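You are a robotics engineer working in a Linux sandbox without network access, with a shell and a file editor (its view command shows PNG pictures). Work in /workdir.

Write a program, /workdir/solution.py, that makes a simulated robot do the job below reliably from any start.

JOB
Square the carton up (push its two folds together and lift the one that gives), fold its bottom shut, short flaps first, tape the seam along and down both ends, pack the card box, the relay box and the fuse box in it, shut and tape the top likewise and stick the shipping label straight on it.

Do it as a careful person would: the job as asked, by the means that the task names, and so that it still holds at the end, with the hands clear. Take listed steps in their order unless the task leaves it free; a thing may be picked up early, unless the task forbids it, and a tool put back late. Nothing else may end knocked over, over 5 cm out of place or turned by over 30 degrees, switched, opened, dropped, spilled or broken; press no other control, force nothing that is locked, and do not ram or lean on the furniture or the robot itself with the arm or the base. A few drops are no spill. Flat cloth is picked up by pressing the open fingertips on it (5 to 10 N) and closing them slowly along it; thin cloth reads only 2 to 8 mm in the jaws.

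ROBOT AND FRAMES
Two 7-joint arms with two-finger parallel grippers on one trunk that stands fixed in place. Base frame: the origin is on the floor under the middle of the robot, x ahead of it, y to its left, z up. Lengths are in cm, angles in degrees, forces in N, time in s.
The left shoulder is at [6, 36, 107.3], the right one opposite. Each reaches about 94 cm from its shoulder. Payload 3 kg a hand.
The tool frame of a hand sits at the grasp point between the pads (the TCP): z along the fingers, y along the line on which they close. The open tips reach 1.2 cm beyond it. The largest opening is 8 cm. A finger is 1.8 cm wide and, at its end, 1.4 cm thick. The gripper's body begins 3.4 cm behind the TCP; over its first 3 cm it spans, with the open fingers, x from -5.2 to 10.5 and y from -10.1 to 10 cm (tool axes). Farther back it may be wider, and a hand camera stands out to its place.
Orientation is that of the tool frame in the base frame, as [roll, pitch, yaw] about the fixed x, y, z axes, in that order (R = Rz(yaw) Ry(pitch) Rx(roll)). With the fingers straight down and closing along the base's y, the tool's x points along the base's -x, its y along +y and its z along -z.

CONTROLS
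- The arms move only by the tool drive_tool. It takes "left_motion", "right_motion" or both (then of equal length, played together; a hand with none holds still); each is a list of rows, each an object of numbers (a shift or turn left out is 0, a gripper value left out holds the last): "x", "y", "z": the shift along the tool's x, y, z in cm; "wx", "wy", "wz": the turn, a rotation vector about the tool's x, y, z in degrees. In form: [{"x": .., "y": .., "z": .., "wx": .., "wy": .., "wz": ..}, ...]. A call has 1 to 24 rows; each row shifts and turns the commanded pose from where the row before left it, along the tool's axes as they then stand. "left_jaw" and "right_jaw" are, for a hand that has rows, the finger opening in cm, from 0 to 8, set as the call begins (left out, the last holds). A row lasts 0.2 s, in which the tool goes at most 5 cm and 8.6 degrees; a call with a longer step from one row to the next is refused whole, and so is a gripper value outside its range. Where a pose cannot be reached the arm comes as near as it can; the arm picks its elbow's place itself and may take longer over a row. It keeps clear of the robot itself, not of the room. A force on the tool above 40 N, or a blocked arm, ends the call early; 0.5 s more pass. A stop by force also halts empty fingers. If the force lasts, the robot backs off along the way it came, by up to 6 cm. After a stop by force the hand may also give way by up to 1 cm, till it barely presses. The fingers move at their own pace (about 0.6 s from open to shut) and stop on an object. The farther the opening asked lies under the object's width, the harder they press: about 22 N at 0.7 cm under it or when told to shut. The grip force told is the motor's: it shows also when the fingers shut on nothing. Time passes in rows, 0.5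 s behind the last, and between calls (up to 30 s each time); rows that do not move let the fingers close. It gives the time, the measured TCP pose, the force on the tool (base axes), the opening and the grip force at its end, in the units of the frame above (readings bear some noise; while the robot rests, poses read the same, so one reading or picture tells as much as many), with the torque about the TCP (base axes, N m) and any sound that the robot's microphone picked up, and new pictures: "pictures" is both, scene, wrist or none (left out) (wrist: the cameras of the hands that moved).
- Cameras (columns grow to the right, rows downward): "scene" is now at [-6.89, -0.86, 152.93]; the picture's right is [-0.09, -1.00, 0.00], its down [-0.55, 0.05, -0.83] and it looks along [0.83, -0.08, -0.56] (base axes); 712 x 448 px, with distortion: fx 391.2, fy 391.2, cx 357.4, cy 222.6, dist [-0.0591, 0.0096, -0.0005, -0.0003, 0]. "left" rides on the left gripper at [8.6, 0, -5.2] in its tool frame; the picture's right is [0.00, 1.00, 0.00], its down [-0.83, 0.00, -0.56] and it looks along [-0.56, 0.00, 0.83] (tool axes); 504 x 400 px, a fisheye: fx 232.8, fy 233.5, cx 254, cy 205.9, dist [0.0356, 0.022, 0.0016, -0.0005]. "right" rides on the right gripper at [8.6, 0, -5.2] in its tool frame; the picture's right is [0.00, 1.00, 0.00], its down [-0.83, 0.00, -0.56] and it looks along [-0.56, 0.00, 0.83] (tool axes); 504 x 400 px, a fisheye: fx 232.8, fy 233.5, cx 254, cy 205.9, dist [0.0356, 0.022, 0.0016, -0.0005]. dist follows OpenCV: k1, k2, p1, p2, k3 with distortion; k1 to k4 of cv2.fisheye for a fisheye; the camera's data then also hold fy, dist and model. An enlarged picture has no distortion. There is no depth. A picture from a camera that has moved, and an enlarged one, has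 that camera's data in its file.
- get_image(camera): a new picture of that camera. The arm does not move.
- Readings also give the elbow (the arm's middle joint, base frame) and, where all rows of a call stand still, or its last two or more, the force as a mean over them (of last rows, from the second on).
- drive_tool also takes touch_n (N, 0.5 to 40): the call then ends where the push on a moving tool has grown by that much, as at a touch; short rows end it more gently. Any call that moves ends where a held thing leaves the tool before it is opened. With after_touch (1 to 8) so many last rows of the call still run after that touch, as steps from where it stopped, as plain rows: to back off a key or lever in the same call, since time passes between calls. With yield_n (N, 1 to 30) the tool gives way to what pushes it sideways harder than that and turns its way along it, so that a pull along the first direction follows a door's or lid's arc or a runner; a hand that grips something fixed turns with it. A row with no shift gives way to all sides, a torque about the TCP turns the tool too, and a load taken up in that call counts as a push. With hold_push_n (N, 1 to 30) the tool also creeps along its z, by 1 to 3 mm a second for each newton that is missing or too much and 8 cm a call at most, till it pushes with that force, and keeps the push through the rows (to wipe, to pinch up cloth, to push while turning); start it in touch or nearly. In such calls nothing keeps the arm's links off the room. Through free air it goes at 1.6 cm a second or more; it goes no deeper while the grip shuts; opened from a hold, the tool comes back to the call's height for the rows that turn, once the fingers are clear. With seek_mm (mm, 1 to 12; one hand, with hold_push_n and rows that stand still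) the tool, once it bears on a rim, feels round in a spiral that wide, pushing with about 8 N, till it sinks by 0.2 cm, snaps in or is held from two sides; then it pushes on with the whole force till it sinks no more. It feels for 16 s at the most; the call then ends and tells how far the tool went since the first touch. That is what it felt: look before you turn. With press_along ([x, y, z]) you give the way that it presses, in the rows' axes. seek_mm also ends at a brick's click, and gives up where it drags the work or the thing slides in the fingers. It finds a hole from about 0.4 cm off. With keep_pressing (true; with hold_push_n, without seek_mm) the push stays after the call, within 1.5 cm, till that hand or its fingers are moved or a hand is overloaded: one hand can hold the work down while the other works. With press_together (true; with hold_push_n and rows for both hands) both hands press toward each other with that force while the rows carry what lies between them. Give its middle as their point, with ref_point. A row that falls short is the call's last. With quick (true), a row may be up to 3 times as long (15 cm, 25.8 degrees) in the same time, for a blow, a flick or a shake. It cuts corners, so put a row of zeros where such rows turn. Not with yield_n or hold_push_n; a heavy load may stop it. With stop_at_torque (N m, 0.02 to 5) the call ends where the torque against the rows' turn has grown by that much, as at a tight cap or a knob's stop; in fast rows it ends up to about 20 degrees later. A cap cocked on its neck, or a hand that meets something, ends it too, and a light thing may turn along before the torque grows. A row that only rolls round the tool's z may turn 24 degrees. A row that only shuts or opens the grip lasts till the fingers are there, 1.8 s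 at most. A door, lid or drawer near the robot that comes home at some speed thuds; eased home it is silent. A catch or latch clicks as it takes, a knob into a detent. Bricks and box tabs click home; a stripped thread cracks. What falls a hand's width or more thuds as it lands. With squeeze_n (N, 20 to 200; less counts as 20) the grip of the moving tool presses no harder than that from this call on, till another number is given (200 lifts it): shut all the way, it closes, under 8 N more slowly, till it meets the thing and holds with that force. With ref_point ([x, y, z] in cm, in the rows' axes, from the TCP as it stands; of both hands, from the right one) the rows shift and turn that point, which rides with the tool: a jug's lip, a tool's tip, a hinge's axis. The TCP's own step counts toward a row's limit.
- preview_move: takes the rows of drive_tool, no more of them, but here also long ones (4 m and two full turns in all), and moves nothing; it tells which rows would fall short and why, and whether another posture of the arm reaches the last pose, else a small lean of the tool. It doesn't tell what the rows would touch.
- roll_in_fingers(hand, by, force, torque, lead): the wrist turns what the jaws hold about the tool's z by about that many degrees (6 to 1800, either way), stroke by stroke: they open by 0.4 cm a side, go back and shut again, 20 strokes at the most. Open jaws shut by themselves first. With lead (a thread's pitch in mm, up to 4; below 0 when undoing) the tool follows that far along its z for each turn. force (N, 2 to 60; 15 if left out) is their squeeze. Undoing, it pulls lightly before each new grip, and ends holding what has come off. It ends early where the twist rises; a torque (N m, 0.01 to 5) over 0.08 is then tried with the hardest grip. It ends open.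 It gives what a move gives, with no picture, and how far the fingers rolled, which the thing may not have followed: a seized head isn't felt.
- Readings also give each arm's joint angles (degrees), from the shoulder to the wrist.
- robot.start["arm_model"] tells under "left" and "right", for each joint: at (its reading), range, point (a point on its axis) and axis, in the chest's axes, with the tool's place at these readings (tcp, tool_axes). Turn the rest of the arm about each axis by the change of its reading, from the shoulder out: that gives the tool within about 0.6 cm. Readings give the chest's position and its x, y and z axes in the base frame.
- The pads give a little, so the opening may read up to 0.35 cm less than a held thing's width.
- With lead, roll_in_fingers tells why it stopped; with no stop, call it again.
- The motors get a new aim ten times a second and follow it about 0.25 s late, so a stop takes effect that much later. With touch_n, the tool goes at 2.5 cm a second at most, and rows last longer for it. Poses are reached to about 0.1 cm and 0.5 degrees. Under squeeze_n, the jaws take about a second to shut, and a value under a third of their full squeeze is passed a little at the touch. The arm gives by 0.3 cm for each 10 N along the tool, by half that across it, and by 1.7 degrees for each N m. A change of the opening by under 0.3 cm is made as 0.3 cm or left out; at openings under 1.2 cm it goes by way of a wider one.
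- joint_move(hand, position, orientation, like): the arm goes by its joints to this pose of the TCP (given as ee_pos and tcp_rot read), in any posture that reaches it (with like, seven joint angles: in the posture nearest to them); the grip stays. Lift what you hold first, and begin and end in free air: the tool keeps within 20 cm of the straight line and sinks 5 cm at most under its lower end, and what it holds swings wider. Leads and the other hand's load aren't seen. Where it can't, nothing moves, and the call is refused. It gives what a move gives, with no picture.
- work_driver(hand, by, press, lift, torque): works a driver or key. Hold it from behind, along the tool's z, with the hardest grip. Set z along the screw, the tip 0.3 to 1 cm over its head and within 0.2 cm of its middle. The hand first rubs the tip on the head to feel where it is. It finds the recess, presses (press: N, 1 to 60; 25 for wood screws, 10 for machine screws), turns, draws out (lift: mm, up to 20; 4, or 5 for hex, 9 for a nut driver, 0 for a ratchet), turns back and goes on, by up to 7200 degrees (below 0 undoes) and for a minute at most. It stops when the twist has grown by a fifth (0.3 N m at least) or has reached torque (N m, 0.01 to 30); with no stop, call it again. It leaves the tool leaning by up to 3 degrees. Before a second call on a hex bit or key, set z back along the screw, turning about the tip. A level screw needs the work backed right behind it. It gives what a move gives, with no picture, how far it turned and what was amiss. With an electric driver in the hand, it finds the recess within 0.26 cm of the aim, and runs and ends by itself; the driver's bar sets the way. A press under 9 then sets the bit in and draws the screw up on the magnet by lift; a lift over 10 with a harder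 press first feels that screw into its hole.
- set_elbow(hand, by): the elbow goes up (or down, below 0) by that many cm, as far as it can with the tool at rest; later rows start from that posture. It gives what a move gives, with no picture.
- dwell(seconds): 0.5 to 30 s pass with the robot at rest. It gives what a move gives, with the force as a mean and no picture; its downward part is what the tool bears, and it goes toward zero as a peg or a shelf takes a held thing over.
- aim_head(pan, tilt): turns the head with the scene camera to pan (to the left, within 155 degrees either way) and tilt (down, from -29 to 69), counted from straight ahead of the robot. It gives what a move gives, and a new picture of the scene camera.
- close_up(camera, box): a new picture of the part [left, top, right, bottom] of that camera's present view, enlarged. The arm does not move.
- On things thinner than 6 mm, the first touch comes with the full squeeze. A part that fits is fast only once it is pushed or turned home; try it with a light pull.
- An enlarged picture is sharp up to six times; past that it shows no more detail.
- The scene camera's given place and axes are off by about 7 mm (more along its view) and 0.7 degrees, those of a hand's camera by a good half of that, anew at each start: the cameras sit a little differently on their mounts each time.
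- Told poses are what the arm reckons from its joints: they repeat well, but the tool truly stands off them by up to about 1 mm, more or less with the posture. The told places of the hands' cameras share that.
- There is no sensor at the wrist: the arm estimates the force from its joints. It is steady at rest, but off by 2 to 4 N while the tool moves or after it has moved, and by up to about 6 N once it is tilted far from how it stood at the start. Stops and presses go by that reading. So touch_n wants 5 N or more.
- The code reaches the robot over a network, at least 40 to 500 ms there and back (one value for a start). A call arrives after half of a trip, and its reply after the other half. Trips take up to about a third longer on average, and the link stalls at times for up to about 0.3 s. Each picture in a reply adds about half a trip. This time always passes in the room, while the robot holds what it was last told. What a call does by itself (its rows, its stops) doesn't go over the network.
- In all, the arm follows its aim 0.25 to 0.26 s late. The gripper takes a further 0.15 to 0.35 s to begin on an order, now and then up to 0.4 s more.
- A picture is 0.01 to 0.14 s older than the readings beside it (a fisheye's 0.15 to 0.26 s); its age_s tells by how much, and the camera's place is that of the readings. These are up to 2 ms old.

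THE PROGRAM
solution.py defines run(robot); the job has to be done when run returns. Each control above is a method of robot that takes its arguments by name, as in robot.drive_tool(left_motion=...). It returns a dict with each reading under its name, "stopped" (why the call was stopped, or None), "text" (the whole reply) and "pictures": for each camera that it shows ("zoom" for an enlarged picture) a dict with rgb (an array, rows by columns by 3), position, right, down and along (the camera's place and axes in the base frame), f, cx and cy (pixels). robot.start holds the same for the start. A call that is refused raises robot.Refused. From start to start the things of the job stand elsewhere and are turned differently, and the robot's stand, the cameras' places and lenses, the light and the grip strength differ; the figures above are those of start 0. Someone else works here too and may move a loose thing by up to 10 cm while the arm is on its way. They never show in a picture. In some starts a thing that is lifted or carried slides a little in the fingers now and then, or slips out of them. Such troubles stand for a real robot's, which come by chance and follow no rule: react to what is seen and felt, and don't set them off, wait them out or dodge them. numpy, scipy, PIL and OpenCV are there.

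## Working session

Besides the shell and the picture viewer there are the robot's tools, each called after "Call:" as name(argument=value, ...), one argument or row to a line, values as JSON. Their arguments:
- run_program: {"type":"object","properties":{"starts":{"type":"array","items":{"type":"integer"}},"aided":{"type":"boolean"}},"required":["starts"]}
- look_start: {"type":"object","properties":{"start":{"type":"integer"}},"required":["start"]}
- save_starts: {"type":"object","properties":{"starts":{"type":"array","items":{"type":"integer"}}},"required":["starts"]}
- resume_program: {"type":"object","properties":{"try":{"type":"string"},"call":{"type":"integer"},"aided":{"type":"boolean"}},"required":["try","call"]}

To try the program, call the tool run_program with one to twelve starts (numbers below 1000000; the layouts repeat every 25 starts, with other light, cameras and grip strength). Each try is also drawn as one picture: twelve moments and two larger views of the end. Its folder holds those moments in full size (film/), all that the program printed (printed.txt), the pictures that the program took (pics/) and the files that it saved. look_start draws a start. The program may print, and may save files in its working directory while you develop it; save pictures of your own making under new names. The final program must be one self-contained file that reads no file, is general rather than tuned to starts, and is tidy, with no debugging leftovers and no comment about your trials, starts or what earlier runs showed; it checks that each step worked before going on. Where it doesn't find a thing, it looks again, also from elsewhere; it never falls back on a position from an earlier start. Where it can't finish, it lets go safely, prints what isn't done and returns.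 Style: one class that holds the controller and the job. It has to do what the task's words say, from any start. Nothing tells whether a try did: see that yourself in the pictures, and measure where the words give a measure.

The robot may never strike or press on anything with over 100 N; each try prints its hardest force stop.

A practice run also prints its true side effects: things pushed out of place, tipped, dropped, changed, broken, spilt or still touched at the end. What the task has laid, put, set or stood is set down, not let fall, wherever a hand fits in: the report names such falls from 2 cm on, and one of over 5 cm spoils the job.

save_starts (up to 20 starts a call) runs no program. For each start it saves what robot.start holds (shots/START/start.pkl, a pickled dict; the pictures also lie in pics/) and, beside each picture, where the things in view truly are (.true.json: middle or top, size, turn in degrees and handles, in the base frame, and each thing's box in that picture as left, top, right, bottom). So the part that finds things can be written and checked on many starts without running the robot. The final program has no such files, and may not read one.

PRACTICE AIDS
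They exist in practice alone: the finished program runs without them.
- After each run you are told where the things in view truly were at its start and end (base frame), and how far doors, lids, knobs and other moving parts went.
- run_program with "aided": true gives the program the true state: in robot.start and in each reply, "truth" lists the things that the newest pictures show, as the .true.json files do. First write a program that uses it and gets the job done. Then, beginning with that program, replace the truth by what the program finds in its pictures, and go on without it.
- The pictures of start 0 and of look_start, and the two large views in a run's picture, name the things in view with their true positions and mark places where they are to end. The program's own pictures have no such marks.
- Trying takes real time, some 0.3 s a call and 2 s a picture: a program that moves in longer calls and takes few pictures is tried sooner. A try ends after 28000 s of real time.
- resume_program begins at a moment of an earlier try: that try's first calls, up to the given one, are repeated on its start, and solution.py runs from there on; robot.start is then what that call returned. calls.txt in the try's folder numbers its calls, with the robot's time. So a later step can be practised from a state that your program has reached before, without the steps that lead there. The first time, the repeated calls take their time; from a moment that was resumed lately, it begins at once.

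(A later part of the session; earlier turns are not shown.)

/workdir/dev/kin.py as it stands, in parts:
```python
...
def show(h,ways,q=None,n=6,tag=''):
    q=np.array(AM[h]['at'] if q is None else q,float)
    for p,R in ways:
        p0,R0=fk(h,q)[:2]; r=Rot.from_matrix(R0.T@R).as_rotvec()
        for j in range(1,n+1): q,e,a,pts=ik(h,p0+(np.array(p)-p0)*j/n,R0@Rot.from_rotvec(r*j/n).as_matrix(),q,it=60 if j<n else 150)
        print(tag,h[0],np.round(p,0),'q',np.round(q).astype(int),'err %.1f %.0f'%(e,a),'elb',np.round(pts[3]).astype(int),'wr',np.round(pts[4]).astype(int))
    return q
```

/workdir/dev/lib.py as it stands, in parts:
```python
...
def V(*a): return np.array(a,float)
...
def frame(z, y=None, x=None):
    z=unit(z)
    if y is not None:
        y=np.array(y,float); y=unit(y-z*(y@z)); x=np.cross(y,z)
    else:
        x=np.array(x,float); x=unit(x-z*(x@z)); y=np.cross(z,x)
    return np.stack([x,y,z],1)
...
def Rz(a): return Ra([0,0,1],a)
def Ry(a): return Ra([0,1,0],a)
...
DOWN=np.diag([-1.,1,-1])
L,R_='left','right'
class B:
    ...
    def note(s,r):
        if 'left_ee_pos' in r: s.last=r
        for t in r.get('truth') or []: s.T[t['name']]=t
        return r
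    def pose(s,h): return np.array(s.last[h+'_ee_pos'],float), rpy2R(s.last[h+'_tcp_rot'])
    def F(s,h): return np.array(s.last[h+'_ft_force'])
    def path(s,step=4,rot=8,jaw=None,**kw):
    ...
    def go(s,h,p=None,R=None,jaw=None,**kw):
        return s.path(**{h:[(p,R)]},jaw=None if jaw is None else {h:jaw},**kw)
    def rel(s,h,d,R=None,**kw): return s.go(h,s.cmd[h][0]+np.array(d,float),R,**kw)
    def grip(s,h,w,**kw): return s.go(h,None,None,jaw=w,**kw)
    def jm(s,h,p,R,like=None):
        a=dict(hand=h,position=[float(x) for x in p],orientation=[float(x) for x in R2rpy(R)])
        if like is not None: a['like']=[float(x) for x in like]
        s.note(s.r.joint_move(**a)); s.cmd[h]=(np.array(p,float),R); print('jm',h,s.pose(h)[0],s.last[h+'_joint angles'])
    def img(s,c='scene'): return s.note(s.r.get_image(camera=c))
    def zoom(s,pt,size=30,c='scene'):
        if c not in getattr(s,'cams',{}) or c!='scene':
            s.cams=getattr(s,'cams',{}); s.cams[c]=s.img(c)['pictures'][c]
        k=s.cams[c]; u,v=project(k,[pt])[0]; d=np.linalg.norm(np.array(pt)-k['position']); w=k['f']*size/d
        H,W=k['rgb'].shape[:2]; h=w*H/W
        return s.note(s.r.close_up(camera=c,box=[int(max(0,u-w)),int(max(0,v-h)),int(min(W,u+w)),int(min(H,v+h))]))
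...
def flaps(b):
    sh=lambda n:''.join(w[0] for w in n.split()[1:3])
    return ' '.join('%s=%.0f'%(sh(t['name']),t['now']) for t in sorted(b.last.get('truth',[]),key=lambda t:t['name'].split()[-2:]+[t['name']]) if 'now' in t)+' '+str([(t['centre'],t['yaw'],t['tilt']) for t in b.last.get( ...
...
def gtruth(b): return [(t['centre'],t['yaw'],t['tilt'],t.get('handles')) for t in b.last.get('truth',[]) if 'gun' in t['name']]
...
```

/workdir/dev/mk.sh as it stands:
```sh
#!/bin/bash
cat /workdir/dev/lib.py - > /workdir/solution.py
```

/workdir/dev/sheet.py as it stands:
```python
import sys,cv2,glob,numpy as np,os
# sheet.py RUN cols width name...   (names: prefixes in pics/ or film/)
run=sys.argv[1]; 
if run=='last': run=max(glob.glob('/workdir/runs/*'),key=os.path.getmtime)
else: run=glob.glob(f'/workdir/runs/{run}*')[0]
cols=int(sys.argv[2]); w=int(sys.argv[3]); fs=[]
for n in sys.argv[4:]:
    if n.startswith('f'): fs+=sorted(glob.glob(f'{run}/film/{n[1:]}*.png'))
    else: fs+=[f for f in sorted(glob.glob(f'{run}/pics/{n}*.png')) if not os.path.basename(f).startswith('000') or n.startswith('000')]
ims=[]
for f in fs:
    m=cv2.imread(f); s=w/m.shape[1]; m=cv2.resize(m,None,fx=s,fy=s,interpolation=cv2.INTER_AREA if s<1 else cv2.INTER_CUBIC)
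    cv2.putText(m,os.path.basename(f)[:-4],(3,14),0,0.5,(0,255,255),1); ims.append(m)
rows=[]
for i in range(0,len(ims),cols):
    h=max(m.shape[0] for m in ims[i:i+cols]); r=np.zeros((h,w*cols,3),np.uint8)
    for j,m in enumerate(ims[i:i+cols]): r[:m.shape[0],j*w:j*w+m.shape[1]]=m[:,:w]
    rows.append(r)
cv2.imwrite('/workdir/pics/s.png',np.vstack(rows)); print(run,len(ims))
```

Call:
resume_program(
  try="032_start10",
  call=158,
  aided=true,
)

```text
start 10: the program ran to its end; ended at 448 s after 20 calls; force stops 0; side effects: sp gun is still touched; picture: runs/034_start10/film.png
truly, at the start (base frame, cm): carton middle [73.8, -13.5, 74.2], turned -90.0 degrees; card box middle [68.3, 5.0, 75.8], turned 4.0 degrees; carton inside top [69.3, -13.5, 82.8], turned -90.0 degrees; relay box middle [65.6, 23.7, 75.4], turned 89.0 degrees; fuse box middle [79.4, 20.5, 75.6], turned 2.0 degrees; shipping label middle [86.8, 11.0, 81.5], turned -90.0 degrees; carton back bottom flap middle [64.4, -30.5, 75.2], turned to 0.0 degrees (shut 90.0, open 0.0); carton right bottom flap middle [64.8, -34.0, 74.5], turned to -0.0 degrees (shut 90.0, open 0.0); carton back wall middle [73.8, -30.5, 75.2], turned to 178.0 degrees (shut 90.0, open 0.0); carton front bottom flap middle [64.4, -13.5, 74.2], turned to 0.0 degrees (shut 90.0, open 0.0); carton left bottom flap middle [64.8, -10.0, 74.9], turned to 0.0 degrees (shut 90.0, open 0.0); carton left wall middle [73.8, -10.0, 74.9], turned to 2.0 degrees (shut 90.0, open 0.0); carton back top flap middle [83.2, -30.5, 75.2], turned to 0.0 degrees (shut 90.0, open 0.0); carton front top flap middle [83.2, -13.5, 74.2], turned to 0.0 degrees (shut 90.0, open 0.0); carton left top flap middle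 [82.8, -10.0, 74.9], turned to 0.0 degrees (shut 90.0, open 0.0); red tape gun middle [75.7, -55.6, 76.9], turned 10.0 degrees
truly, at the end (base frame, cm): carton middle [66.5, -5.4, 87.6], turned -180.0 degrees; card box middle [68.0, 35.0, 75.8], turned 4.0 degrees; carton inside top [66.5, -14.1, 92.1], turned -180.0 degrees; relay box middle [65.6, 23.7, 75.4], turned 89.0 degrees; fuse box middle [79.4, 20.5, 75.6], turned 2.0 degrees; shipping label middle [86.8, 11.2, 81.5], turned -91.0 degrees; red tape gun middle [61.2, -35.9, 119.3], turned -113.0 degrees; carton front bottom flap middle [66.5, -9.7, 92.7], turned to 90.4 degrees (shut 90.0, open 0.0); carton left bottom flap middle [74.1, -13.9, 91.8], turned to 96.5 degrees (shut 90.0, open 0.0); carton left wall middle [78.4, -14.0, 87.6], turned to 87.7 degrees (shut 90.0, open 0.0); carton back bottom flap middle [65.9, -18.5, 92.7], turned to 90.2 degrees (shut 90.0, open 0.0); carton right bottom flap middle [58.3, -14.3, 92.2], turned to 92.2 degrees (shut 90.0, open 0.0); carton front top flap middle [66.5, -5.5, 78.3], turned to 1.6 degrees (shut 90.0, open 0.0); carton left top flap middle [78.4, -14.0, 78.7], turned to 0.0 degrees (shut 90.0, open 0.0); carton right wall middle [54.0, -14.2, 87.6], turned to 87.7 degrees (shut 90.0, open 0.0); carton back wall middle [65.9, -22.8, 87.6], turned to 92.3 degrees (shut 90.0, open 0.0)
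truly, parts that move: carton back bottom flap turns from 90 (shut) to 0 (open) degrees: 0 at the start, 0 to 90.3 on the way, 90.2 at the end; carton right bottom flap turns from 90 (shut) to 0 (open) degrees: -0 at the start, -0 to 92.3 on the way, 92.2 at the end; carton back wall turns from 90 (shut) to 0 (open) degrees: 178 at the start, 92.3 to 178 on the way, 92.3 at the end; carton front bottom flap turns from 90 (shut) to 0 (open) degrees: 0 at the start, 0 to 90.4 on the way, 90.4 at the end; carton left bottom flap turns from 90 (shut) to 0 (open) degrees: 0 at the start, 0 to 96.5 on the way, 96.5 at the end; carton left wall turns from 90 (shut) to 0 (open) degrees: 2 at the start, 2 to 87.7 on the way, 87.7 at the end; carton back top flap turns from 90 (shut) to 0 (open) degrees: 0 at the start, 0 to 0 on the way, 0 at the end; carton front top flap turns from 90 (shut) to 0 (open) degrees: 0 at the start, 0 to 2.3 on the way, 1.6 at the end
[ 1.5  0.7 -3.8] [ 0.04 -0.09 -0.08] [-9.8, 61.9, 27.6, 46.4, 51.6, 76.8, 81.4]
80 [ 0.   1.3 -1.1] [-0.01, 0.19, 0.08] [ 0.9  1.3 10. ] 2.2 || [ 0.08 -0.04 -0.05]
79.5 [ 2.5  0.3 -0.1] [-0.08, -0.2, 0.23] [1.8 0.4 9. ] 2.2 || [ 0.06 -0.08 -0.03]
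79 [ 4.3  0.5 -1.8] [0.16, -0.53, 0.1] [1.  0.8 9.6] 2.2 |rip| [ 0.15 -0.17  0.02]
rip|rip, rip| [3.3 0.4 3.8]
rip|rip, rip|snap|
[([61.1, -36.0, 119.3], -112.0, 89, [[59.4, -35.8, 128.7]])] bw=92 bb=90 fb=90 lb=96 rb=92 lw=88 rw=88 ft=2 lt=0 [([66.5, -5.4, 87.6], -180.0, 90)]
   > left hand out of reach, approached as far as the arm can: row 7 (row 7: the arm is stretched; short by 0.8 cm and 7.0 degrees)
```

```bash
cd /workdir; ls runs/034_start10/pics; python3 dev/sheet.py 034 2 700 '00[1-9]' '1' '0[1-9]'
```

```text
207_zoom.json
207_zoom.png
224_scene.json
224_scene.png
226_left.json
226_left.png
226_scene.json
226_scene.png
227_left.json
227_left.png
228_zoom.json
228_zoom.pngTraceback (most recent call last):
  File "/workdir/dev/sheet.py", line 19, in <module>
    cv2.imwrite('/workdir/pics/s.png',np.vstack(rows)); print(run,len(ims))
                                      ~~~~~~~~~^^^^^^
    return _nx.concatenate(arrs, 0, dtype=dtype, casting=casting)
           ~~~~~~~~~~~~~~~^^^^^^^^^^^^^^^^^^^^^^^^^^^^^^^^^^^^^^^
ValueError: need at least one array to concatenate
```

View /workdir/pics/s.png

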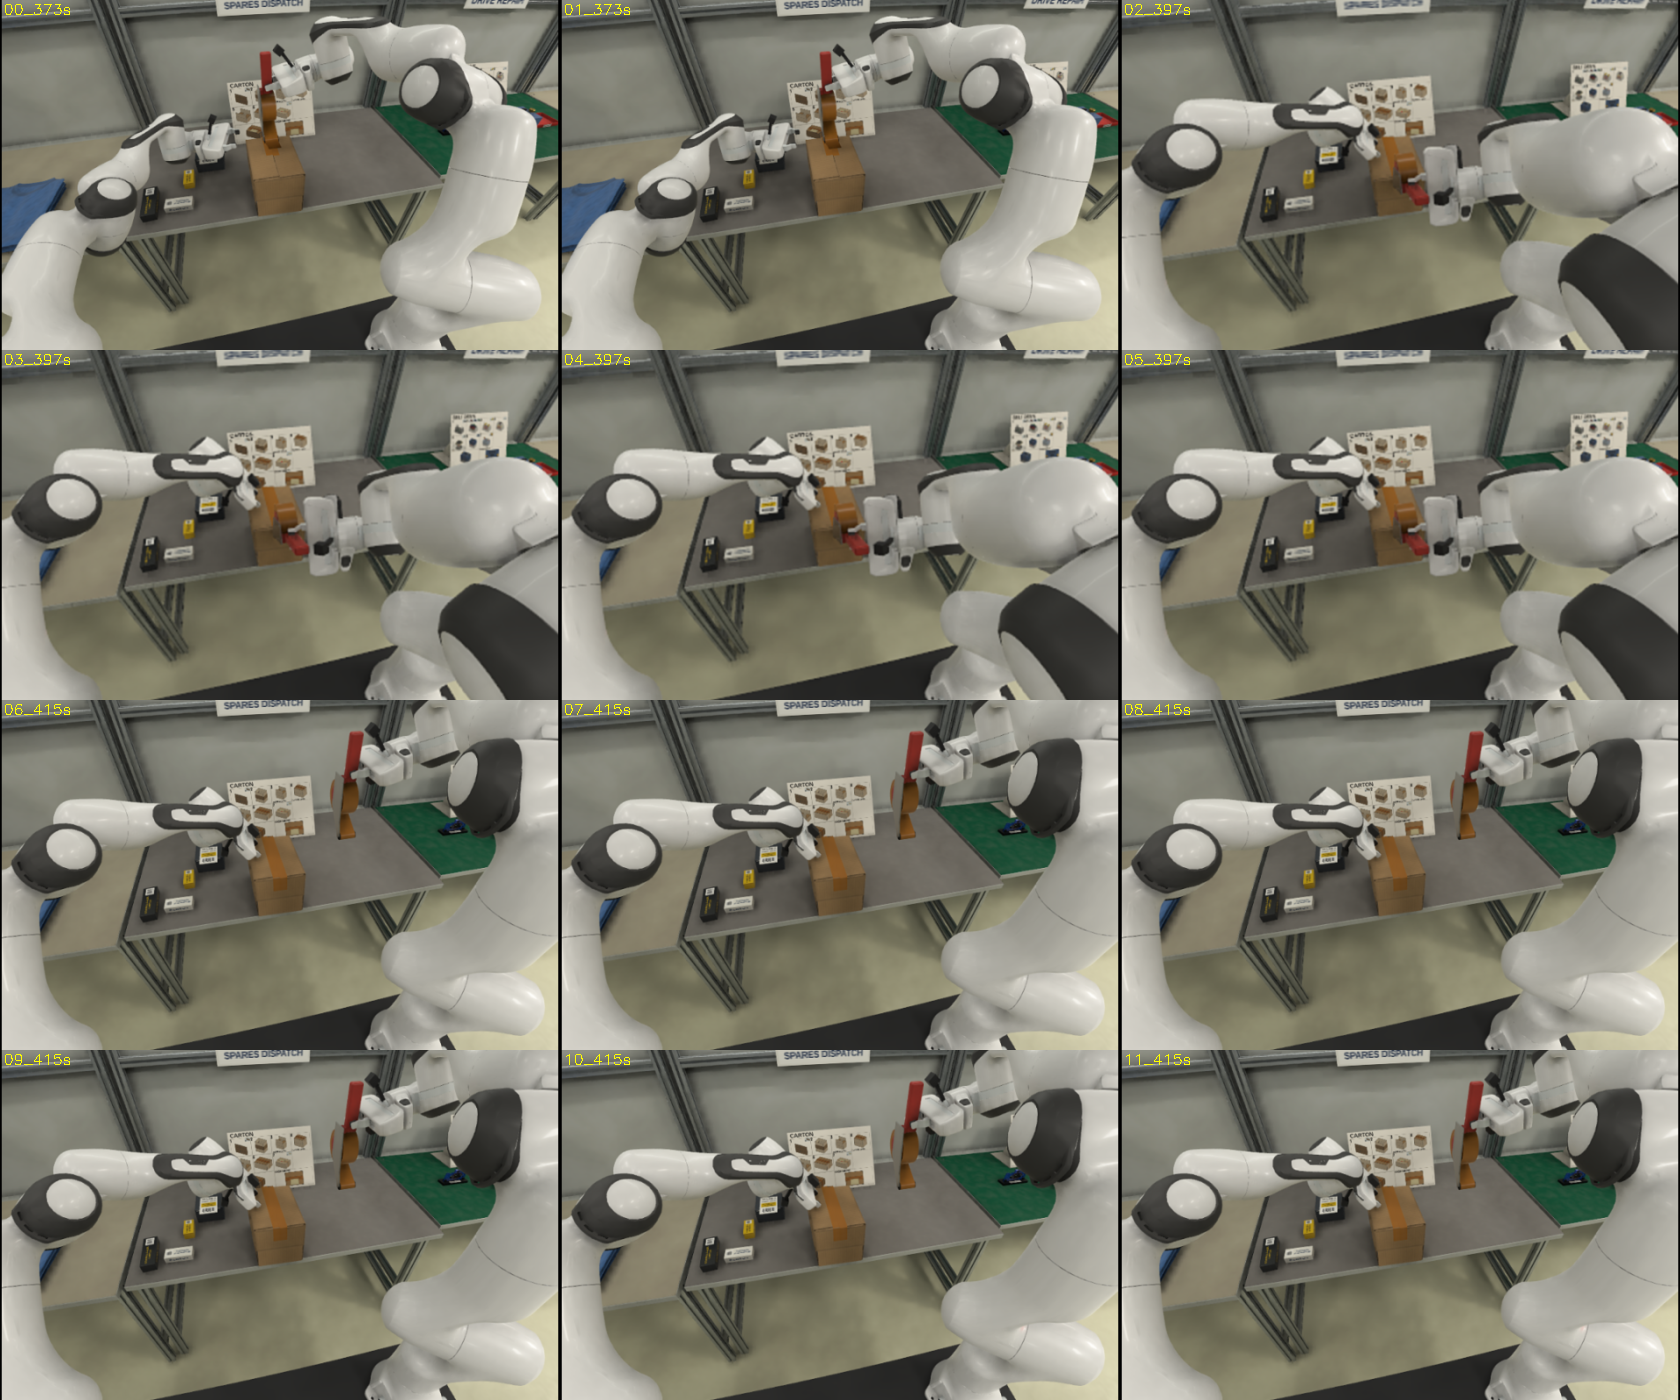

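```bash
cd /workdir; python3 dev/sheet.py 034 2 500 226_left 228
```

```text
/workdir/runs/034_start10 2
```

View /workdir/pics/s.png

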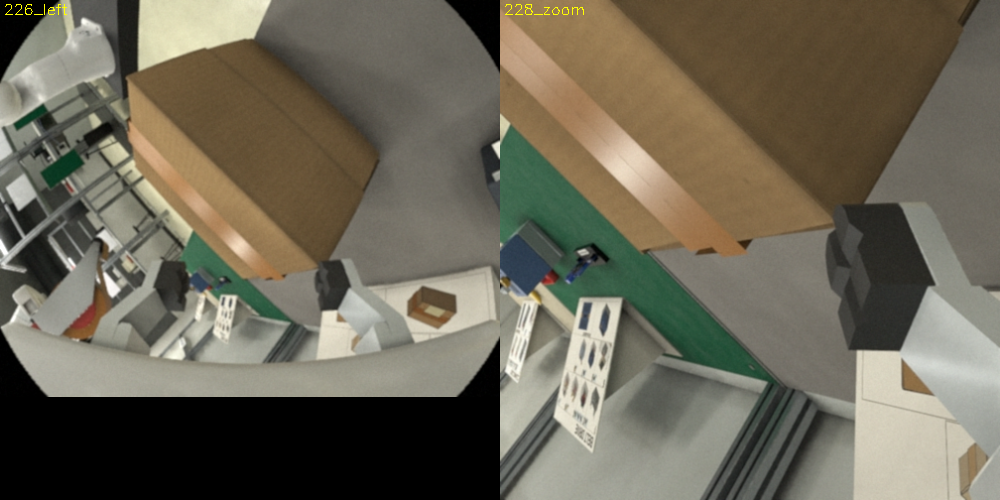

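```bash
cd /workdir
tail -3 runs/034_start10/calls.txt | cut -c1-80
cat >> dev/lib.py <<'E'
def sq2(h,c,rho,half,gam=0):
    "squeeze pose, hand rocked about its tool y so that it points down by gam*|cos rho|"
    s=1 if h==L else -1; g=gam*math.cos(math.radians(rho))
    R=Ry(rho)@frame([0,-s,0],x=[0,0,1])@Ry(-g)
    return V(*c)+V(0,s*(half+.9*abs(math.sin(math.radians(g)))),0)-R@V(0,0,1.2),R
E
cat > /tmp/k.py <<'E'
import sys; sys.path.insert(0,'/workdir/dev')
from kin import *
for h in (L,R_):
    c=V(66.2,-14.1,87.7); s=1 if h==L else -1
    print(sq2(h,c,-180,8.25,25)[1][:,2],sq2(h,c,0,8.25,25)[1][:,2])
    show(h,[(V(60,-14+s*25,105),DOWN),sq2(h,c+V(0,0,10),-90,14,25),sq2(h,c+V(0,0,10),-180,14,25),sq2(h,c,-180,8.25,25)]+[sq2(h,c+V(0,0,8),r,8.25,25) for r in (-180,-135,-90,-45,0)]+[sq2(h,V(66,-14,79.3),0,8.25,25)])
E
python3 /tmp/k.py
```

```text
176 446.9 s drive_tool
177 447.4 s get_image
178 447.7 s close_up
[-0.   -0.91 -0.42] [ 0.   -0.91 -0.42]
 l [ 60.  11. 105.] q [ 20   9   5 110  -1  61  25] err 0.0 0 elb [ 18  31 137] wr [ 52  15 126]
 l [66.  1. 98.] q [ -6  38  25 103  91  70 -51] err 0.0 0 elb [ 32  35 127] wr [ 61  22 105]
 l [66.  1. 98.] q [  -1   30   23  105   73   52 -124] err 0.0 0 elb [ 28  33 131] wr [ 59  18 111]
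 l [66. -4. 88.] q [   2   45   27   97   74   43 -131] err 0.0 0 elb [ 33  31 124] wr [ 60  12 102]
 l [66. -4. 96.] q [   1   36   29  100   72   45 -123] err 0.0 0 elb [ 30  32 128] wr [ 59  12 109]
 l [66. -4. 96.] q [ -1  45  27  90  70  65 -82] err 0.0 0 elb [ 34  33 124] wr [ 64  16 106]
 l [66. -5. 96.] q [ -8  47  35  98  88  60 -52] err 0.0 0 elb [ 34  35 124] wr [ 61  16 103]
 l [66. -4. 96.] q [-13  42  47 105  94  35 -11] err 0.0 0 elb [ 32  36 127] wr [ 57  13 107]
 l [66. -4. 96.] q [ -3  38  34 100  69  42  58] err 0.0 0 elb [ 31  33 128] wr [ 59  12 109]
 l [66. -4. 80.] q [ 3 56 28 92 75 41 43] err 0.0 0 elb [ 36  31 119] wr [60 12 94]
[-0.    0.91 -0.42] [ 0.    0.91 -0.42]
 r [ 60. -39. 105.] q [ -1   0  -2 122   0  58  -3] err 0.0 0 elb [ 14 -36 139] wr [ 51 -39 126]
 r [ 66. -29.  98.] q [-18  36   4 104  77  98 -50] err 0.0 0 elb [ 30 -43 128] wr [ 61 -50 104]
 r [ 66. -30.  98.] q [ -14   25    5  108   63   79 -132] err 0.0 0 elb [ 26 -41 132] wr [ 60 -46 112]
 r [ 66. -24.  88.] q [ -13   35   11  108   67   68 -139] err 0.0 0 elb [ 31 -40 128] wr [ 60 -40 103]
 r [ 66. -24.  96.] q [ -15   26   12  110   65   71 -132] err 0.0 0 elb [ 27 -40 132] wr [ 60 -40 110]
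 r [ 66. -24.  96.] q [-16  38  11  97  62  91 -89] err 0.0 0 elb [ 31 -42 127] wr [ 65 -44 107]
 r [ 66. -24.  96.] q [-18  37  11 106  79  90 -52] err 0.0 0 elb [ 31 -42 128] wr [ 61 -44 103]
 r [ 66. -24.  96.] q [-17  25  13 118  85  72  -8] err 0.0 0 elb [ 26 -40 132] wr [ 56 -41 107]
 r [ 66. -24.  96.] q [-12  26   9 110  66  73  47] err 0.0 0 elb [ 27 -39 132] wr [ 60 -40 110]
 r [ 66. -24.  80.] q [-11  46   9 104  69  66  35] err 0.0 0 elb [ 34 -40 124] wr [ 61 -39  95]
```

```bash
cd /workdir; dev/mk.sh <<'E'
def run(robot):
    b=B(robot); b.v=False
    Rt=Ry(-15)@DOWN; tg=V(-5,-1.7,0.2); G0=Rz(10); gp=V(75.7,-55.6,76.9)+G0@tg
    b.go(L,V(70,12,106)); b.jm(L,V(60,12,108),DOWN,like=[20,9,5,110,0,61,25])
    b.go(R_,gp+V(-5,5,22),G0@Rt); b.go(R_,gp+V(0,0,3),pictures='both'); print(gtruth(b),b.F(R_))
    for z in (1,.5,.2,0): b.go(R_,gp+V(0,0,z),step=.5); print(z,b.F(R_))
    b.grip(R_,5); b.rel(R_,[0,0,15],pictures='both'); print(gtruth(b))
    b.go(R_,V(60,-40,105),DOWN,jaw=7); b.grip(L,7)
    both=lambda c,rho,half:dict(left=[sq2(L,c,rho,half,25)],right=[sq2(R_,c,rho,half,25)])
    c=V(66.2,-14.1,87.0); U=V(0,0,1)
    b.path(**both(c+12*U,-90,14)); b.path(**both(c+12*U,-180,14)); b.path(**both(c,-180,11))
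    for half in (9.2,8.8,8.5,8.25):
        b.path(**both(c,-180,half),step=.6); print(half,b.F(L),b.F(R_))
    b.path(**both(c+9*U,-180,8.25),step=2,pictures='scene'); print(b.F(L),b.F(R_),flaps(b))
    c2=V(68,-14.1,96)
    w=[both(c2,r,8.25) for r in range(-174,1,6)]
    b.path(left=[a[L][0] for a in w[:15]],right=[a[R_][0] for a in w[:15]],pictures='scene'); print(b.F(L),b.F(R_),flaps(b))
    b.path(left=[a[L][0] for a in w[15:]],right=[a[R_][0] for a in w[15:]],pictures='scene'); print(b.F(L),b.F(R_),flaps(b))
    b.path(**both(V(68,-14.1,82),0,8.25),step=2)
    for z in (81,80.5,80.2,79.9): b.path(**both(V(68,-14.1,z),0,8.25),step=.4); print(z,b.F(L),b.F(R_))
    b.path(**both(V(68,-14.1,z),0,12),step=1); b.path(**both(V(66,-14.1,100),0,18),pictures='scene'); print(flaps(b))
    for t in b.last['truth']:
        if 'top' in t['name']: print(t['name'],t['pivot'],t['axis'])
    print(robot._n)
E
```

```text
(no output)
```

Call:
resume_program(
  try="034_start10",
  call=178,
  aided=true,
)

```text
start 10: the program ran to its end; ended at 510 s after 30 calls; force stops 4, the hardest at 56 N; side effects: none; picture: runs/035_start10/film.png
truly, at the start (base frame, cm): carton middle [73.8, -13.5, 74.2], turned -90.0 degrees; card box middle [68.3, 5.0, 75.8], turned 4.0 degrees; carton inside top [69.3, -13.5, 82.8], turned -90.0 degrees; relay box middle [65.6, 23.7, 75.4], turned 89.0 degrees; fuse box middle [79.4, 20.5, 75.6], turned 2.0 degrees; shipping label middle [86.8, 11.0, 81.5], turned -90.0 degrees; carton back bottom flap middle [64.4, -30.5, 75.2], turned to 0.0 degrees (shut 90.0, open 0.0); carton right bottom flap middle [64.8, -34.0, 74.5], turned to -0.0 degrees (shut 90.0, open 0.0); carton back wall middle [73.8, -30.5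, 75.2], turned to 178.0 degrees (shut 90.0, open 0.0); carton front bottom flap middle [64.4, -13.5, 74.2], turned to 0.0 degrees (shut 90.0, open 0.0); carton left bottom flap middle [64.8, -10.0, 74.9], turned to 0.0 degrees (shut 90.0, open 0.0); carton left wall middle [73.8, -10.0, 74.9], turned to 2.0 degrees (shut 90.0, open 0.0); carton back top flap middle [83.2, -30.5, 75.2], turned to 0.0 degrees (shut 90.0, open 0.0); carton front top flap middle [83.2, -13.5, 74.2], turned to 0.0 degrees (shut 90.0, open 0.0); carton left top flap middle [82.8, -10.0, 74.9], turned to 0.0 degrees (shut 90.0, open 0.0); red tape gun middle [75.7, -55.6, 76.9], turned 10.0 degrees
truly, at the end (base frame, cm): carton middle [32.1, -39.7, 17.5], turned 109.0 degrees; card box middle [68.0, 35.0, 75.8], turned 4.0 degrees; relay box middle [65.6, 23.7, 75.4], turned 89.0 degrees; fuse box middle [79.4, 20.5, 75.6], turned 2.0 degrees; shipping label middle [86.8, 11.2, 81.5], turned -91.0 degrees; label feeder middle [89.4, 11.1, 77.7], turned -91.0 degrees; red tape gun middle [75.7, -55.6, 76.9], turned 10.0 degrees
truly, parts that move: carton back bottom flap turns from 90 (shut) to 0 (open) degrees: 0 at the start, 0 to 90.3 on the way, 90.2 at the end; carton right bottom flap turns from 90 (shut) to 0 (open) degrees: -0 at the start, -0 to 92.3 on the way, 91.4 at the end; carton back wall turns from 90 (shut) to 0 (open) degrees: 178 at the start, 92.2 to 178 on the way, 92.3 at the end; carton front bottom flap turns from 90 (shut) to 0 (open) degrees: 0 at the start, 0 to 90.4 on the way, 90.4 at the end; carton left bottom flap turns from 90 (shut) to 0 (open) degrees: 0 at the start, 0 to 96.5 on the way, 95.7 at the end; carton left wall turns from 90 (shut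) to 0 (open) degrees: 2 at the start, 2 to 87.8 on the way, 87.8 at the end; carton back top flap turns from 90 (shut) to 0 (open) degrees: 0 at the start, 0 to 1.6 on the way, 0.4 at the end; carton front top flap turns from 90 (shut) to 0 (open) degrees: 0 at the start, -1.3 to 2.3 on the way, -0 at the end
jm left [ 59.97  12.02 107.96] [21.4, 7.0, 2.6, 108.4, -0.2, 64.6, 24.0]
[([75.7, -55.6, 79.9], 10.0, 1, [[66.8, -59.0, 80.0]])] [ 0.1 -1.2 -3.5]
1 [ 0.1  0.6 -3.1]
0.5 [ 0.3  0.5 -4. ]
0.2 [ 0.3  0.4 -3.9]
0 [-0.2  0.4 -3.4]
[([75.7, -55.6, 76.9], 10.0, 0, [[66.8, -59.0, 76.9]])]
9.2 [ 1.4  0.6 -1.2] [2.3 0.  0.3]
8.8 [ 2.2  0.7 -0.1] [ 2.3 -1.1  0. ]
8.5 [2.1 5.6 0.3] [ 2.5 -6.3 -0.3]
8.25 [1.5 9.3 0.4] [ 2.2 -9.   0. ]
[ 2.1  9.9 -1.2] [ 2.2 -8.9 -1.8] bw=92 bb=90 fb=90 lb=96 rb=92 lw=88 rw=88 bt=1 ft=1 lt=0 [([66.5, -5.4, 91.6], 180.0, 90)]
[17.   7.9 28.3] [ 2.7 -6.5  1. ] bw=92 bb=90 fb=90 lb=96 rb=91 lw=88 rw=88 bt=2 ft=-1 lt=0 rt=0 [([59.2, -5.8, 87.6], -175.0, 90)]
STOP stopped in row 2 (left hand): the force on the tool passed its limit at 51 N (the readings are from after the stop); the commanded pose is now the measured one
[ 1.5 -0.7  8.1] [ 1.6 -0.2  0. ] bw=92 bb=90 fb=90 lb=96 rb=91 lw=88 rw=88 bt=2 ft=-1 lt=0 rt=0 [([58.9, -5.9, 87.9], -175.0, 90)]
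STOP stopped in row 4 (left hand): the force on the tool passed its limit at 56 N (the readings are from after the stop); the commanded pose is now the measured one
STOP stopped in row 8 (left hand): the force on the tool passed its limit at 41 N (the readings are from after the stop); the commanded pose is now the measured one
81 [ 2.2 -1.8  4.6] [2.4 2.  0.5]
STOP stopped in row 8 (left hand): the force on the tool passed its limit at 42 N (the readings are from after the stop); the commanded pose is now the measured one
80.5 [ 2.7 -0.7  0.7] [ 2.1  1.2 -0.7]
80.2 [ 3.8 -1.1  0.8] [ 0.1  1.6 -0.8]
79.9 [3.4 0.2 0.6] [0.8 1.1 0. ]
 [([32.1, -39.7, 17.5], 109.0, 180)]
31
```

```bash
cd /workdir; ls runs/035_start10/pics | grep png; python3 dev/sheet.py 035 3 560 '2[3-9]?_scene' f04 f05 f06; grep -n "" runs/035_start10/calls.txt | tail -22 | cut -c1-150
```

```text
229_zoom.png
233_right.png
233_scene.png
239_right.png
239_scene.png
249_scene.png
250_scene.png
251_scene.png
259_scene.png
/workdir/runs/035_start10 9
187:187 463.9 s drive_tool
188:188 465.4 s drive_tool
189:189 467.7 s drive_tool
190:190 469.1 s drive_tool
191:191 472.3 s drive_tool
192:192 475.5 s drive_tool
193:193 477.0 s drive_tool
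194:194 478.3 s drive_tool
195:195 480.0 s drive_tool
196:196 480.9 s drive_tool
197:197 481.8 s drive_tool
198:198 483.6 s drive_tool
199:199 487.4 s drive_tool
200:200 488.6 s drive_tool
201:201 490.1 s drive_tool
202:202 492.4 s drive_tool
203:203 494.7 s drive_tool
204:204 500.3 s drive_tool
205:205 504.9 s drive_tool
206:206 505.9 s drive_tool
207:207 507.4 s drive_tool
208:208 509.3 s drive_tool
```

View /workdir/pics/s.png

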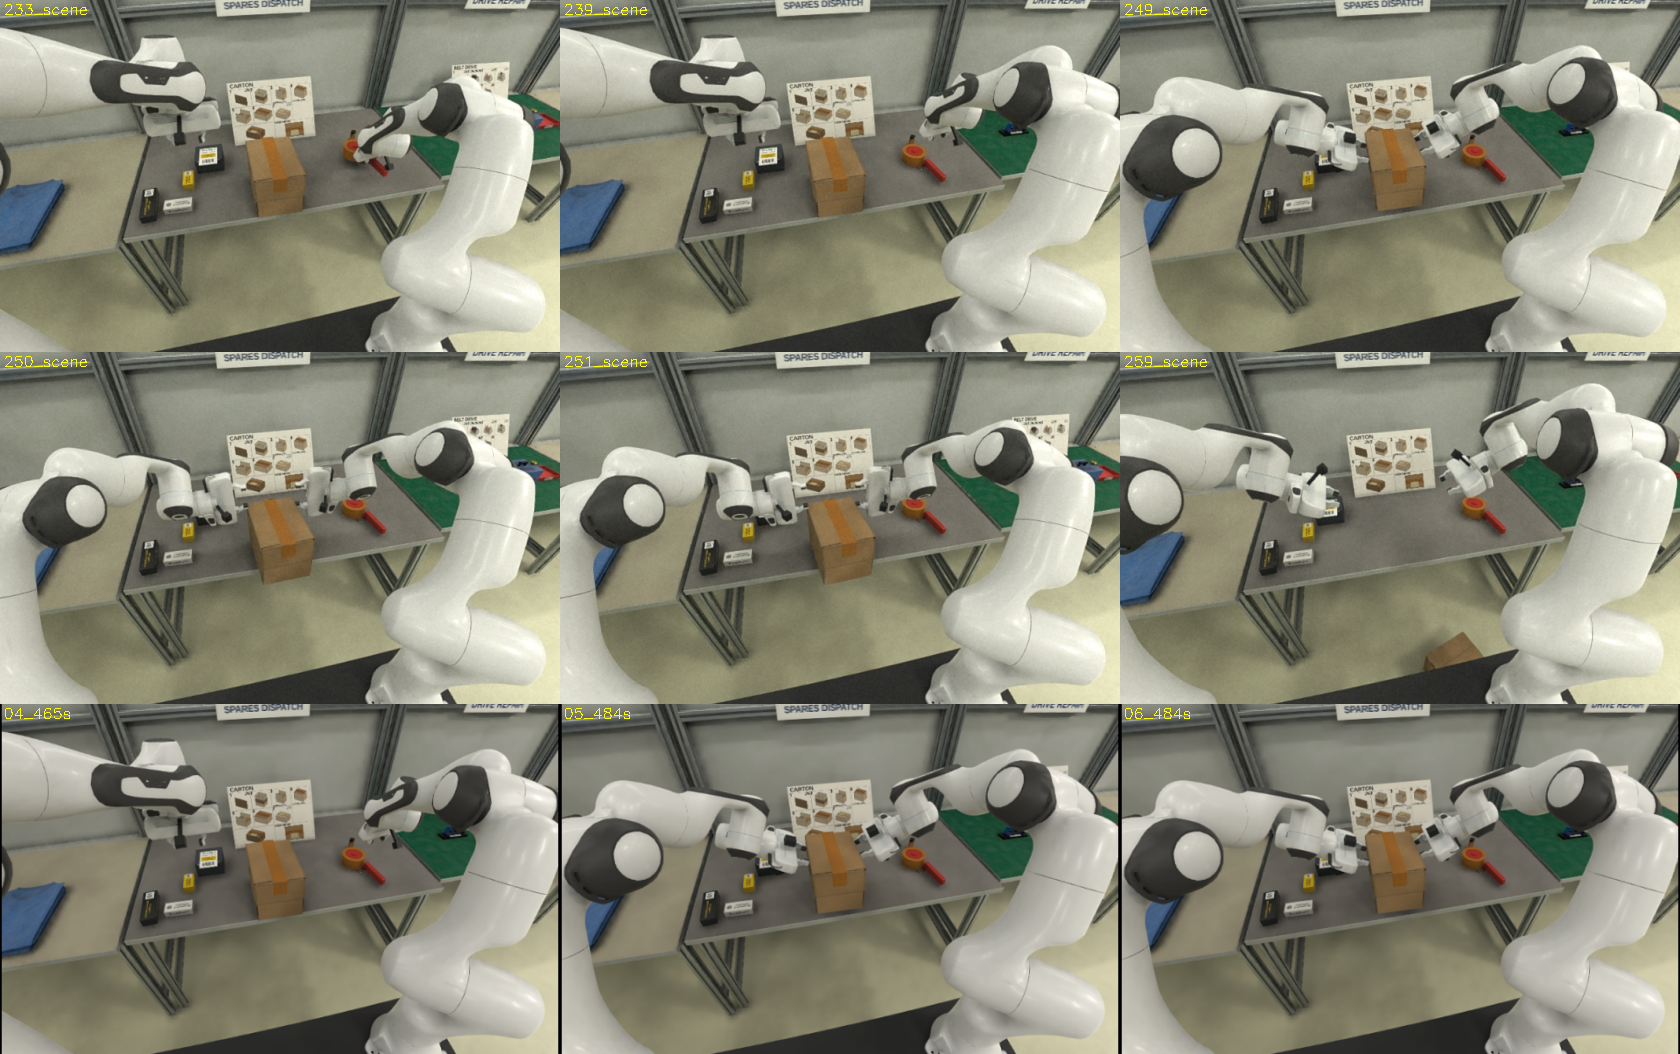

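```bash
cd /workdir; dev/mk.sh <<'E'
def run(robot):
    b=B(robot); b.v=False
    both=lambda c,rho,half:dict(left=[sq2(L,c,rho,half,25)],right=[sq2(R_,c,rho,half,25)])
    c=V(66.2,-14.1,87.0); U=V(0,0,1)
    b.cmd={h:sq2(h,c,-180,8.25,25) for h in (L,R_)}
    def sh(s): print(s,b.pose(L)[0],b.pose(R_)[0],b.F(L),b.F(R_),b.snd,flaps(b)[-36:]); b.snd=''
    b.snd=''; b.img(); sh('0')
    for z in (1,3,5,7,9):
        b.path(**both(c+z*U,-180,8.25),step=1,pictures='scene'); sh(z)
    b.note(robot.dwell(seconds=5)); b.img(); sh('dw')
    b.zoom([66,-14,92],20)
    for r in (-170,-160,-150):
        b.path(**both(c+9*U,r,8.25),rot=5,pictures='scene'); sh(r)
    b.zoom([66,-14,92],20)
E
```

```text
(no output)
```

Call:
resume_program(
  try="035_start10",
  call=197,
  aided=true,
)

```text
start 10: the program ran to its end; ended at 501 s after 14 calls; force stops 0; side effects: sp carton front bottom is still touched; picture: runs/036_start10/film.png
truly, at the start (base frame, cm): carton middle [73.8, -13.5, 74.2], turned -90.0 degrees; card box middle [68.3, 5.0, 75.8], turned 4.0 degrees; carton inside top [69.3, -13.5, 82.8], turned -90.0 degrees; relay box middle [65.6, 23.7, 75.4], turned 89.0 degrees; fuse box middle [79.4, 20.5, 75.6], turned 2.0 degrees; shipping label middle [86.8, 11.0, 81.5], turned -90.0 degrees; carton back bottom flap middle [64.4, -30.5, 75.2], turned to 0.0 degrees (shut 90.0, open 0.0); carton right bottom flap middle [64.8, -34.0, 74.5], turned to -0.0 degrees (shut 90.0, open 0.0); carton back wall middle [73.8, -30.5, 75.2], turned to 178.0 degrees (shut 90.0, open 0.0); carton front bottom flap middle [64.4, -13.5, 74.2], turned to 0.0 degrees (shut 90.0, open 0.0); carton left bottom flap middle [64.8, -10.0, 74.9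], turned to 0.0 degrees (shut 90.0, open 0.0); carton left wall middle [73.8, -10.0, 74.9], turned to 2.0 degrees (shut 90.0, open 0.0); carton back top flap middle [83.2, -30.5, 75.2], turned to 0.0 degrees (shut 90.0, open 0.0); carton front top flap middle [83.2, -13.5, 74.2], turned to 0.0 degrees (shut 90.0, open 0.0); carton left top flap middle [82.8, -10.0, 74.9], turned to 0.0 degrees (shut 90.0, open 0.0); red tape gun middle [75.7, -55.6, 76.9], turned 10.0 degrees
truly, at the end (base frame, cm): carton middle [61.4, -5.3, 87.6], turned -179.0 degrees; card box middle [68.0, 35.0, 75.8], turned 4.0 degrees; carton inside top [61.6, -14.0, 92.1], turned -179.0 degrees; relay box middle [65.6, 23.7, 75.4], turned 89.0 degrees; fuse box middle [79.4, 20.5, 75.6], turned 2.0 degrees; shipping label middle [86.8, 11.2, 81.5], turned -91.0 degrees; carton front bottom flap middle [61.5, -9.6, 92.7], turned to 90.4 degrees (shut 90.0, open 0.0); carton back bottom flap middle [61.0, -18.3, 92.7], turned to 90.2 degrees (shut 90.0, open 0.0); carton back wall middle [61.1, -22.7, 87.6], turned to 92.2 degrees (shut 90.0, open 0.0); carton left bottom flap middle [69.1, -13.7, 91.9], turned to 95.6 degrees (shut 90.0, open 0.0); carton left wall middle [73.4, -13.7, 87.6], turned to 87.8 degrees (shut 90.0, open 0.0); carton right bottom flap middle [53.4, -14.3, 92.2], turned to 91.4 degrees (shut 90.0, open 0.0); carton front top flap middle [61.4, -5.4, 78.3], turned to 1.3 degrees (shut 90.0, open 0.0); carton back top flap middle [61.1, -22.6, 78.3], turned to 1.4 degrees (shut 90.0, open 0.0); carton left top flap middle [73.4, -13.7, 78.7], turned to -0.0 degrees (shut 90.0, open 0.0); carton right wall middle [49.1, -14.2, 87.6], turned to 87.8 degrees (shut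 90.0, open 0.0)
truly, parts that move: carton back bottom flap turns from 90 (shut) to 0 (open) degrees: 0 at the start, 0 to 90.2 on the way, 90.2 at the end; carton right bottom flap turns from 90 (shut) to 0 (open) degrees: -0 at the start, -0 to 92.2 on the way, 91.4 at the end; carton back wall turns from 90 (shut) to 0 (open) degrees: 178 at the start, 92.2 to 178 on the way, 92.2 at the end; carton front bottom flap turns from 90 (shut) to 0 (open) degrees: 0 at the start, 0 to 90.4 on the way, 90.4 at the end; carton left bottom flap turns from 90 (shut) to 0 (open) degrees: 0 at the start, 0 to 96.5 on the way, 95.6 at the end; carton left wall turns from 90 (shut) to 0 (open) degrees: 2 at the start, 2 to 87.8 on the way, 87.8 at the end; carton back top flap turns from 90 (shut) to 0 (open) degrees: 0 at the start, 0 to 1.4 on the way, 1.4 at the end; carton front top flap turns from 90 (shut) to 0 (open) degrees: 0 at the start, 0 to 1.6 on the way, 1.3 at the end
0 [66.39 -3.79 87.45] [ 66.39 -24.44  87.48] [1.5 9.3 0.4] [ 2.2 -9.   0. ]  =0 [([66.6, -5.4, 87.6], 180.0, 90)]
1 [66.39 -3.76 88.43] [ 66.32 -24.4   88.48] [ 1.5  9.4 -1.2] [ 1.5 -9.2 -1.9] | =0 [([66.6, -5.4, 87.6], 180.0, 90)]
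3 [66.45 -3.78 90.51] [ 66.35 -24.43  90.51] [ 4.   9.9 -1.2] [ 2.3 -8.8 -0.5] | =0 [([66.5, -5.4, 87.6], 180.0, 90)]
5 [66.46 -3.78 92.48] [ 66.39 -24.39  92.49] [ 3.2 11.4 -0.2] [  1.1 -10.1  -2.3] | =0 [([66.5, -5.4, 87.7], 180.0, 90)]
7 [66.4  -3.77 94.45] [ 66.29 -24.4   94.42] [ 2.1 11.7 -0.3] [ 1.6 -9.4 -2.7] | =0 [([66.5, -5.4, 89.7], 180.0, 90)]
9 [66.41 -3.78 96.51] [ 66.31 -24.4   96.47] [ 1.6 11.4 -3.1] [  1.3 -10.7  -2.8] | =0 [([66.5, -5.4, 91.8], 180.0, 90)]
dw [66.43 -3.78 96.53] [ 66.31 -24.4   96.47] [ 1.5 11.3 -3.1] [  1.4 -10.6  -2.7]  =0 [([66.5, -5.4, 91.8], 180.0, 90)]
-170 [66.54 -3.82 96.51] [ 66.42 -24.41  96.48] [ 3.8 11.2  0.4] [ 0.8 -9.5 -1.1] | =0 [([65.8, -5.4, 91.8], 180.0, 90)]
-160 [66.42 -4.44 96.51] [ 66.38 -23.82  96.49] [ 0.8 -1.  -0.7] [1.2 1.5 0.1] | 0 [([61.4, -5.3, 87.6], -179.0, 90)]
-150 [66.47 -4.41 96.42] [ 66.5  -23.78  96.44] [ 3.2 -0.9  1.1] [ 0.7  2.  -0.4] | 0 [([61.4, -5.3, 87.6], -179.0, 90)]
```

```bash
cd /workdir; dev/mk.sh <<'E'
def run(robot):
    b=B(robot); b.v=False
    c=V(66.2,-14.1,87.0); U=V(0,0,1)
    b.cmd={h:sq2(h,c,-180,8.25,25) for h in (L,R_)}
    def sh(s): print(s,b.F(L),b.F(R_),flaps(b)[-36:])
    for rho,g,half,z,w in ((-180,25,7.7,87,7),(-180,12,8.25,87.5,7),(-180,0,8.25,88,7),(-180,0,7.7,88,7),(-180,-8,8.25,89.5,7),(-90,0,8.25,88,4),(0,25,8.25,87,7),(0,0,8.25,87,7)):
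        both=lambda z,half:dict(left=[sq2(L,V(66.2,-14.1,z),rho,half,g)],right=[sq2(R_,V(66.2,-14.1,z),rho,half,g)])
        b.path(left=[(b.cmd[L][0]+V(0,2.5,0),None)],right=[(b.cmd[R_][0]-V(0,2.5,0),None)],step=1)
        if rho==0 and g: b.path(left=[sq2(L,V(66.2,-14.1,90),-40,11,g)],right=[sq2(R_,V(66.2,-14.1,90),-40,11,g)])
        b.path(**both(z,11),jaw={L:w,R_:w}); b.path(**both(z,half),step=.6); b.path(**both(z+1.5,half),step=.6,pictures='scene'); sh((rho,g,half))
        b.path(**both(z,half),step=.6)
E
```

```text
(no output)
```

Call:
resume_program(
  try="035_start10",
  call=197,
  aided=true,
)

```text
start 10: the program ran to its end; ended at 544 s after 41 calls; force stops 0; side effects: sp carton is still touched; sp carton back is still touched; picture: runs/037_start10/film.png
truly, at the start (base frame, cm): carton middle [73.8, -13.5, 74.2], turned -90.0 degrees; card box middle [68.3, 5.0, 75.8], turned 4.0 degrees; carton inside top [69.3, -13.5, 82.8], turned -90.0 degrees; relay box middle [65.6, 23.7, 75.4], turned 89.0 degrees; fuse box middle [79.4, 20.5, 75.6], turned 2.0 degrees; shipping label middle [86.8, 11.0, 81.5], turned -90.0 degrees; carton back bottom flap middle [64.4, -30.5, 75.2], turned to 0.0 degrees (shut 90.0, open 0.0); carton right bottom flap middle [64.8, -34.0, 74.5], turned to -0.0 degrees (shut 90.0, open 0.0); carton back wall middle [73.8, -30.5, 75.2], turned to 178.0 degrees (shut 90.0, open 0.0); carton front bottom flap middle [64.4, -13.5, 74.2], turned to 0.0 degrees (shut 90.0, open 0.0); carton left bottom flap middle [64.8, -10.0, 74.9], turned to 0.0 degrees (shut 90.0, open 0.0); carton left wall middle [73.8, -10.0, 74.9], turned to 2.0 degrees (shut 90.0, open 0.0); carton back top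 flap middle [83.2, -30.5, 75.2], turned to 0.0 degrees (shut 90.0, open 0.0); carton front top flap middle [83.2, -13.5, 74.2], turned to 0.0 degrees (shut 90.0, open 0.0); carton left top flap middle [82.8, -10.0, 74.9], turned to 0.0 degrees (shut 90.0, open 0.0); red tape gun middle [75.7, -55.6, 76.9], turned 10.0 degrees
truly, at the end (base frame, cm): carton middle [66.8, -5.5, 87.6], turned 180.0 degrees; card box middle [68.0, 35.0, 75.8], turned 4.0 degrees; carton inside top [66.8, -14.2, 92.1], turned 180.0 degrees; relay box middle [65.6, 23.7, 75.4], turned 89.0 degrees; shipping label middle [86.8, 11.2, 81.5], turned -91.0 degrees; carton back wall middle [66.1, -22.8, 87.6], turned to 92.3 degrees (shut 90.0, open 0.0); carton back bottom flap middle [66.1, -18.5, 92.7], turned to 90.2 degrees (shut 90.0, open 0.0); carton front bottom flap middle [66.8, -9.8, 92.7], turned to 90.3 degrees (shut 90.0, open 0.0); carton front top flap middle [66.8, -5.6, 78.3], turned to 1.1 degrees (shut 90.0, open 0.0); carton back top flap middle [66.1, -22.8, 78.3], turned to 1.2 degrees (shut 90.0, open 0.0); carton right bottom flap middle [58.6, -14.3, 92.2], turned to 92.2 degrees (shut 90.0, open 0.0); carton right wall middle [54.3, -14.1, 87.6], turned to 87.7 degrees (shut 90.0, open 0.0); carton left wall middle [78.7, -14.2, 87.6], turned to 87.7 degrees (shut 90.0, open 0.0); carton right top flap middle [54.3, -14.1, 78.7], turned to 0.0 degrees (shut 90.0, open 0.0); carton left top flap middle [78.7, -14.2, 78.7], turned to 0.0 degrees (shut 90.0, open 0.0); label feeder middle [89.4, 11.1, 77.7], turned -91.0 degrees
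truly, parts that move: carton back bottom flap turns from 90 (shut) to 0 (open) degrees: 0 at the start, 0 to 90.2 on the way, 90.2 at the end; carton right bottom flap turns from 90 (shut) to 0 (open) degrees: -0 at the start, -0 to 92.2 on the way, 92.2 at the end; carton back wall turns from 90 (shut) to 0 (open) degrees: 178 at the start, 92.3 to 178 on the way, 92.3 at the end; carton front bottom flap turns from 90 (shut) to 0 (open) degrees: 0 at the start, 0 to 90.4 on the way, 90.3 at the end; carton left bottom flap turns from 90 (shut) to 0 (open) degrees: 0 at the start, 0 to 0 on the way, 0 at the end; carton left wall turns from 90 (shut) to 0 (open) degrees: 2 at the start, 2 to 87.7 on the way, 87.7 at the end; carton back top flap turns from 90 (shut) to 0 (open) degrees: 0 at the start, 0 to 1.7 on the way, 1.2 at the end; carton front top flap turns from 90 (shut) to 0 (open) degrees: 0 at the start, 0 to 1.5 on the way, 1.1 at the end
(-180, 25, 7.7) [ 1.9 18.5 -2.5] [  2.1 -18.7  -1.9] =0 [([66.6, -5.5, 87.6], 180.0, 90)]
(-180, 12, 8.25) [ 2.6 10.4 -0.5] [ 2.3 -8.7 -1.8] =0 [([66.7, -5.5, 89.0], 180.0, 90)]
(-180, 0, 8.25) [ 1.7  8.8 -2. ] [ 2.7 -7.8 -1.2] =0 [([66.7, -5.5, 89.0], 180.0, 90)]
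(-180, 0, 7.7) [ 1.6 17.5 -1.4] [  3.7 -18.1  -1.2] =0 [([66.8, -5.5, 88.9], 180.0, 90)]
(-180, -8, 8.25) [ 2.5  8.1 -1. ] [ 2.8 -8.9 -0.4] =0 [([66.8, -5.5, 89.1], 180.0, 90)]
(-90, 0, 8.25) [ 2.2  8.3 -2. ] [ 2.2 -9.  -2.9] =0 [([67.0, -5.5, 89.1], 180.0, 90)]
(0, 25, 8.25) [1.5 8.2 0.3] [ 1.3 -8.3 -1.1] =0 [([66.7, -5.5, 87.6], 180.0, 90)]
(0, 0, 8.25) [ 2.6  7.6 -1.5] [ 4.1 -7.9 -1.8] =0 [([66.9, -5.5, 89.0], 180.0, 90)]
```

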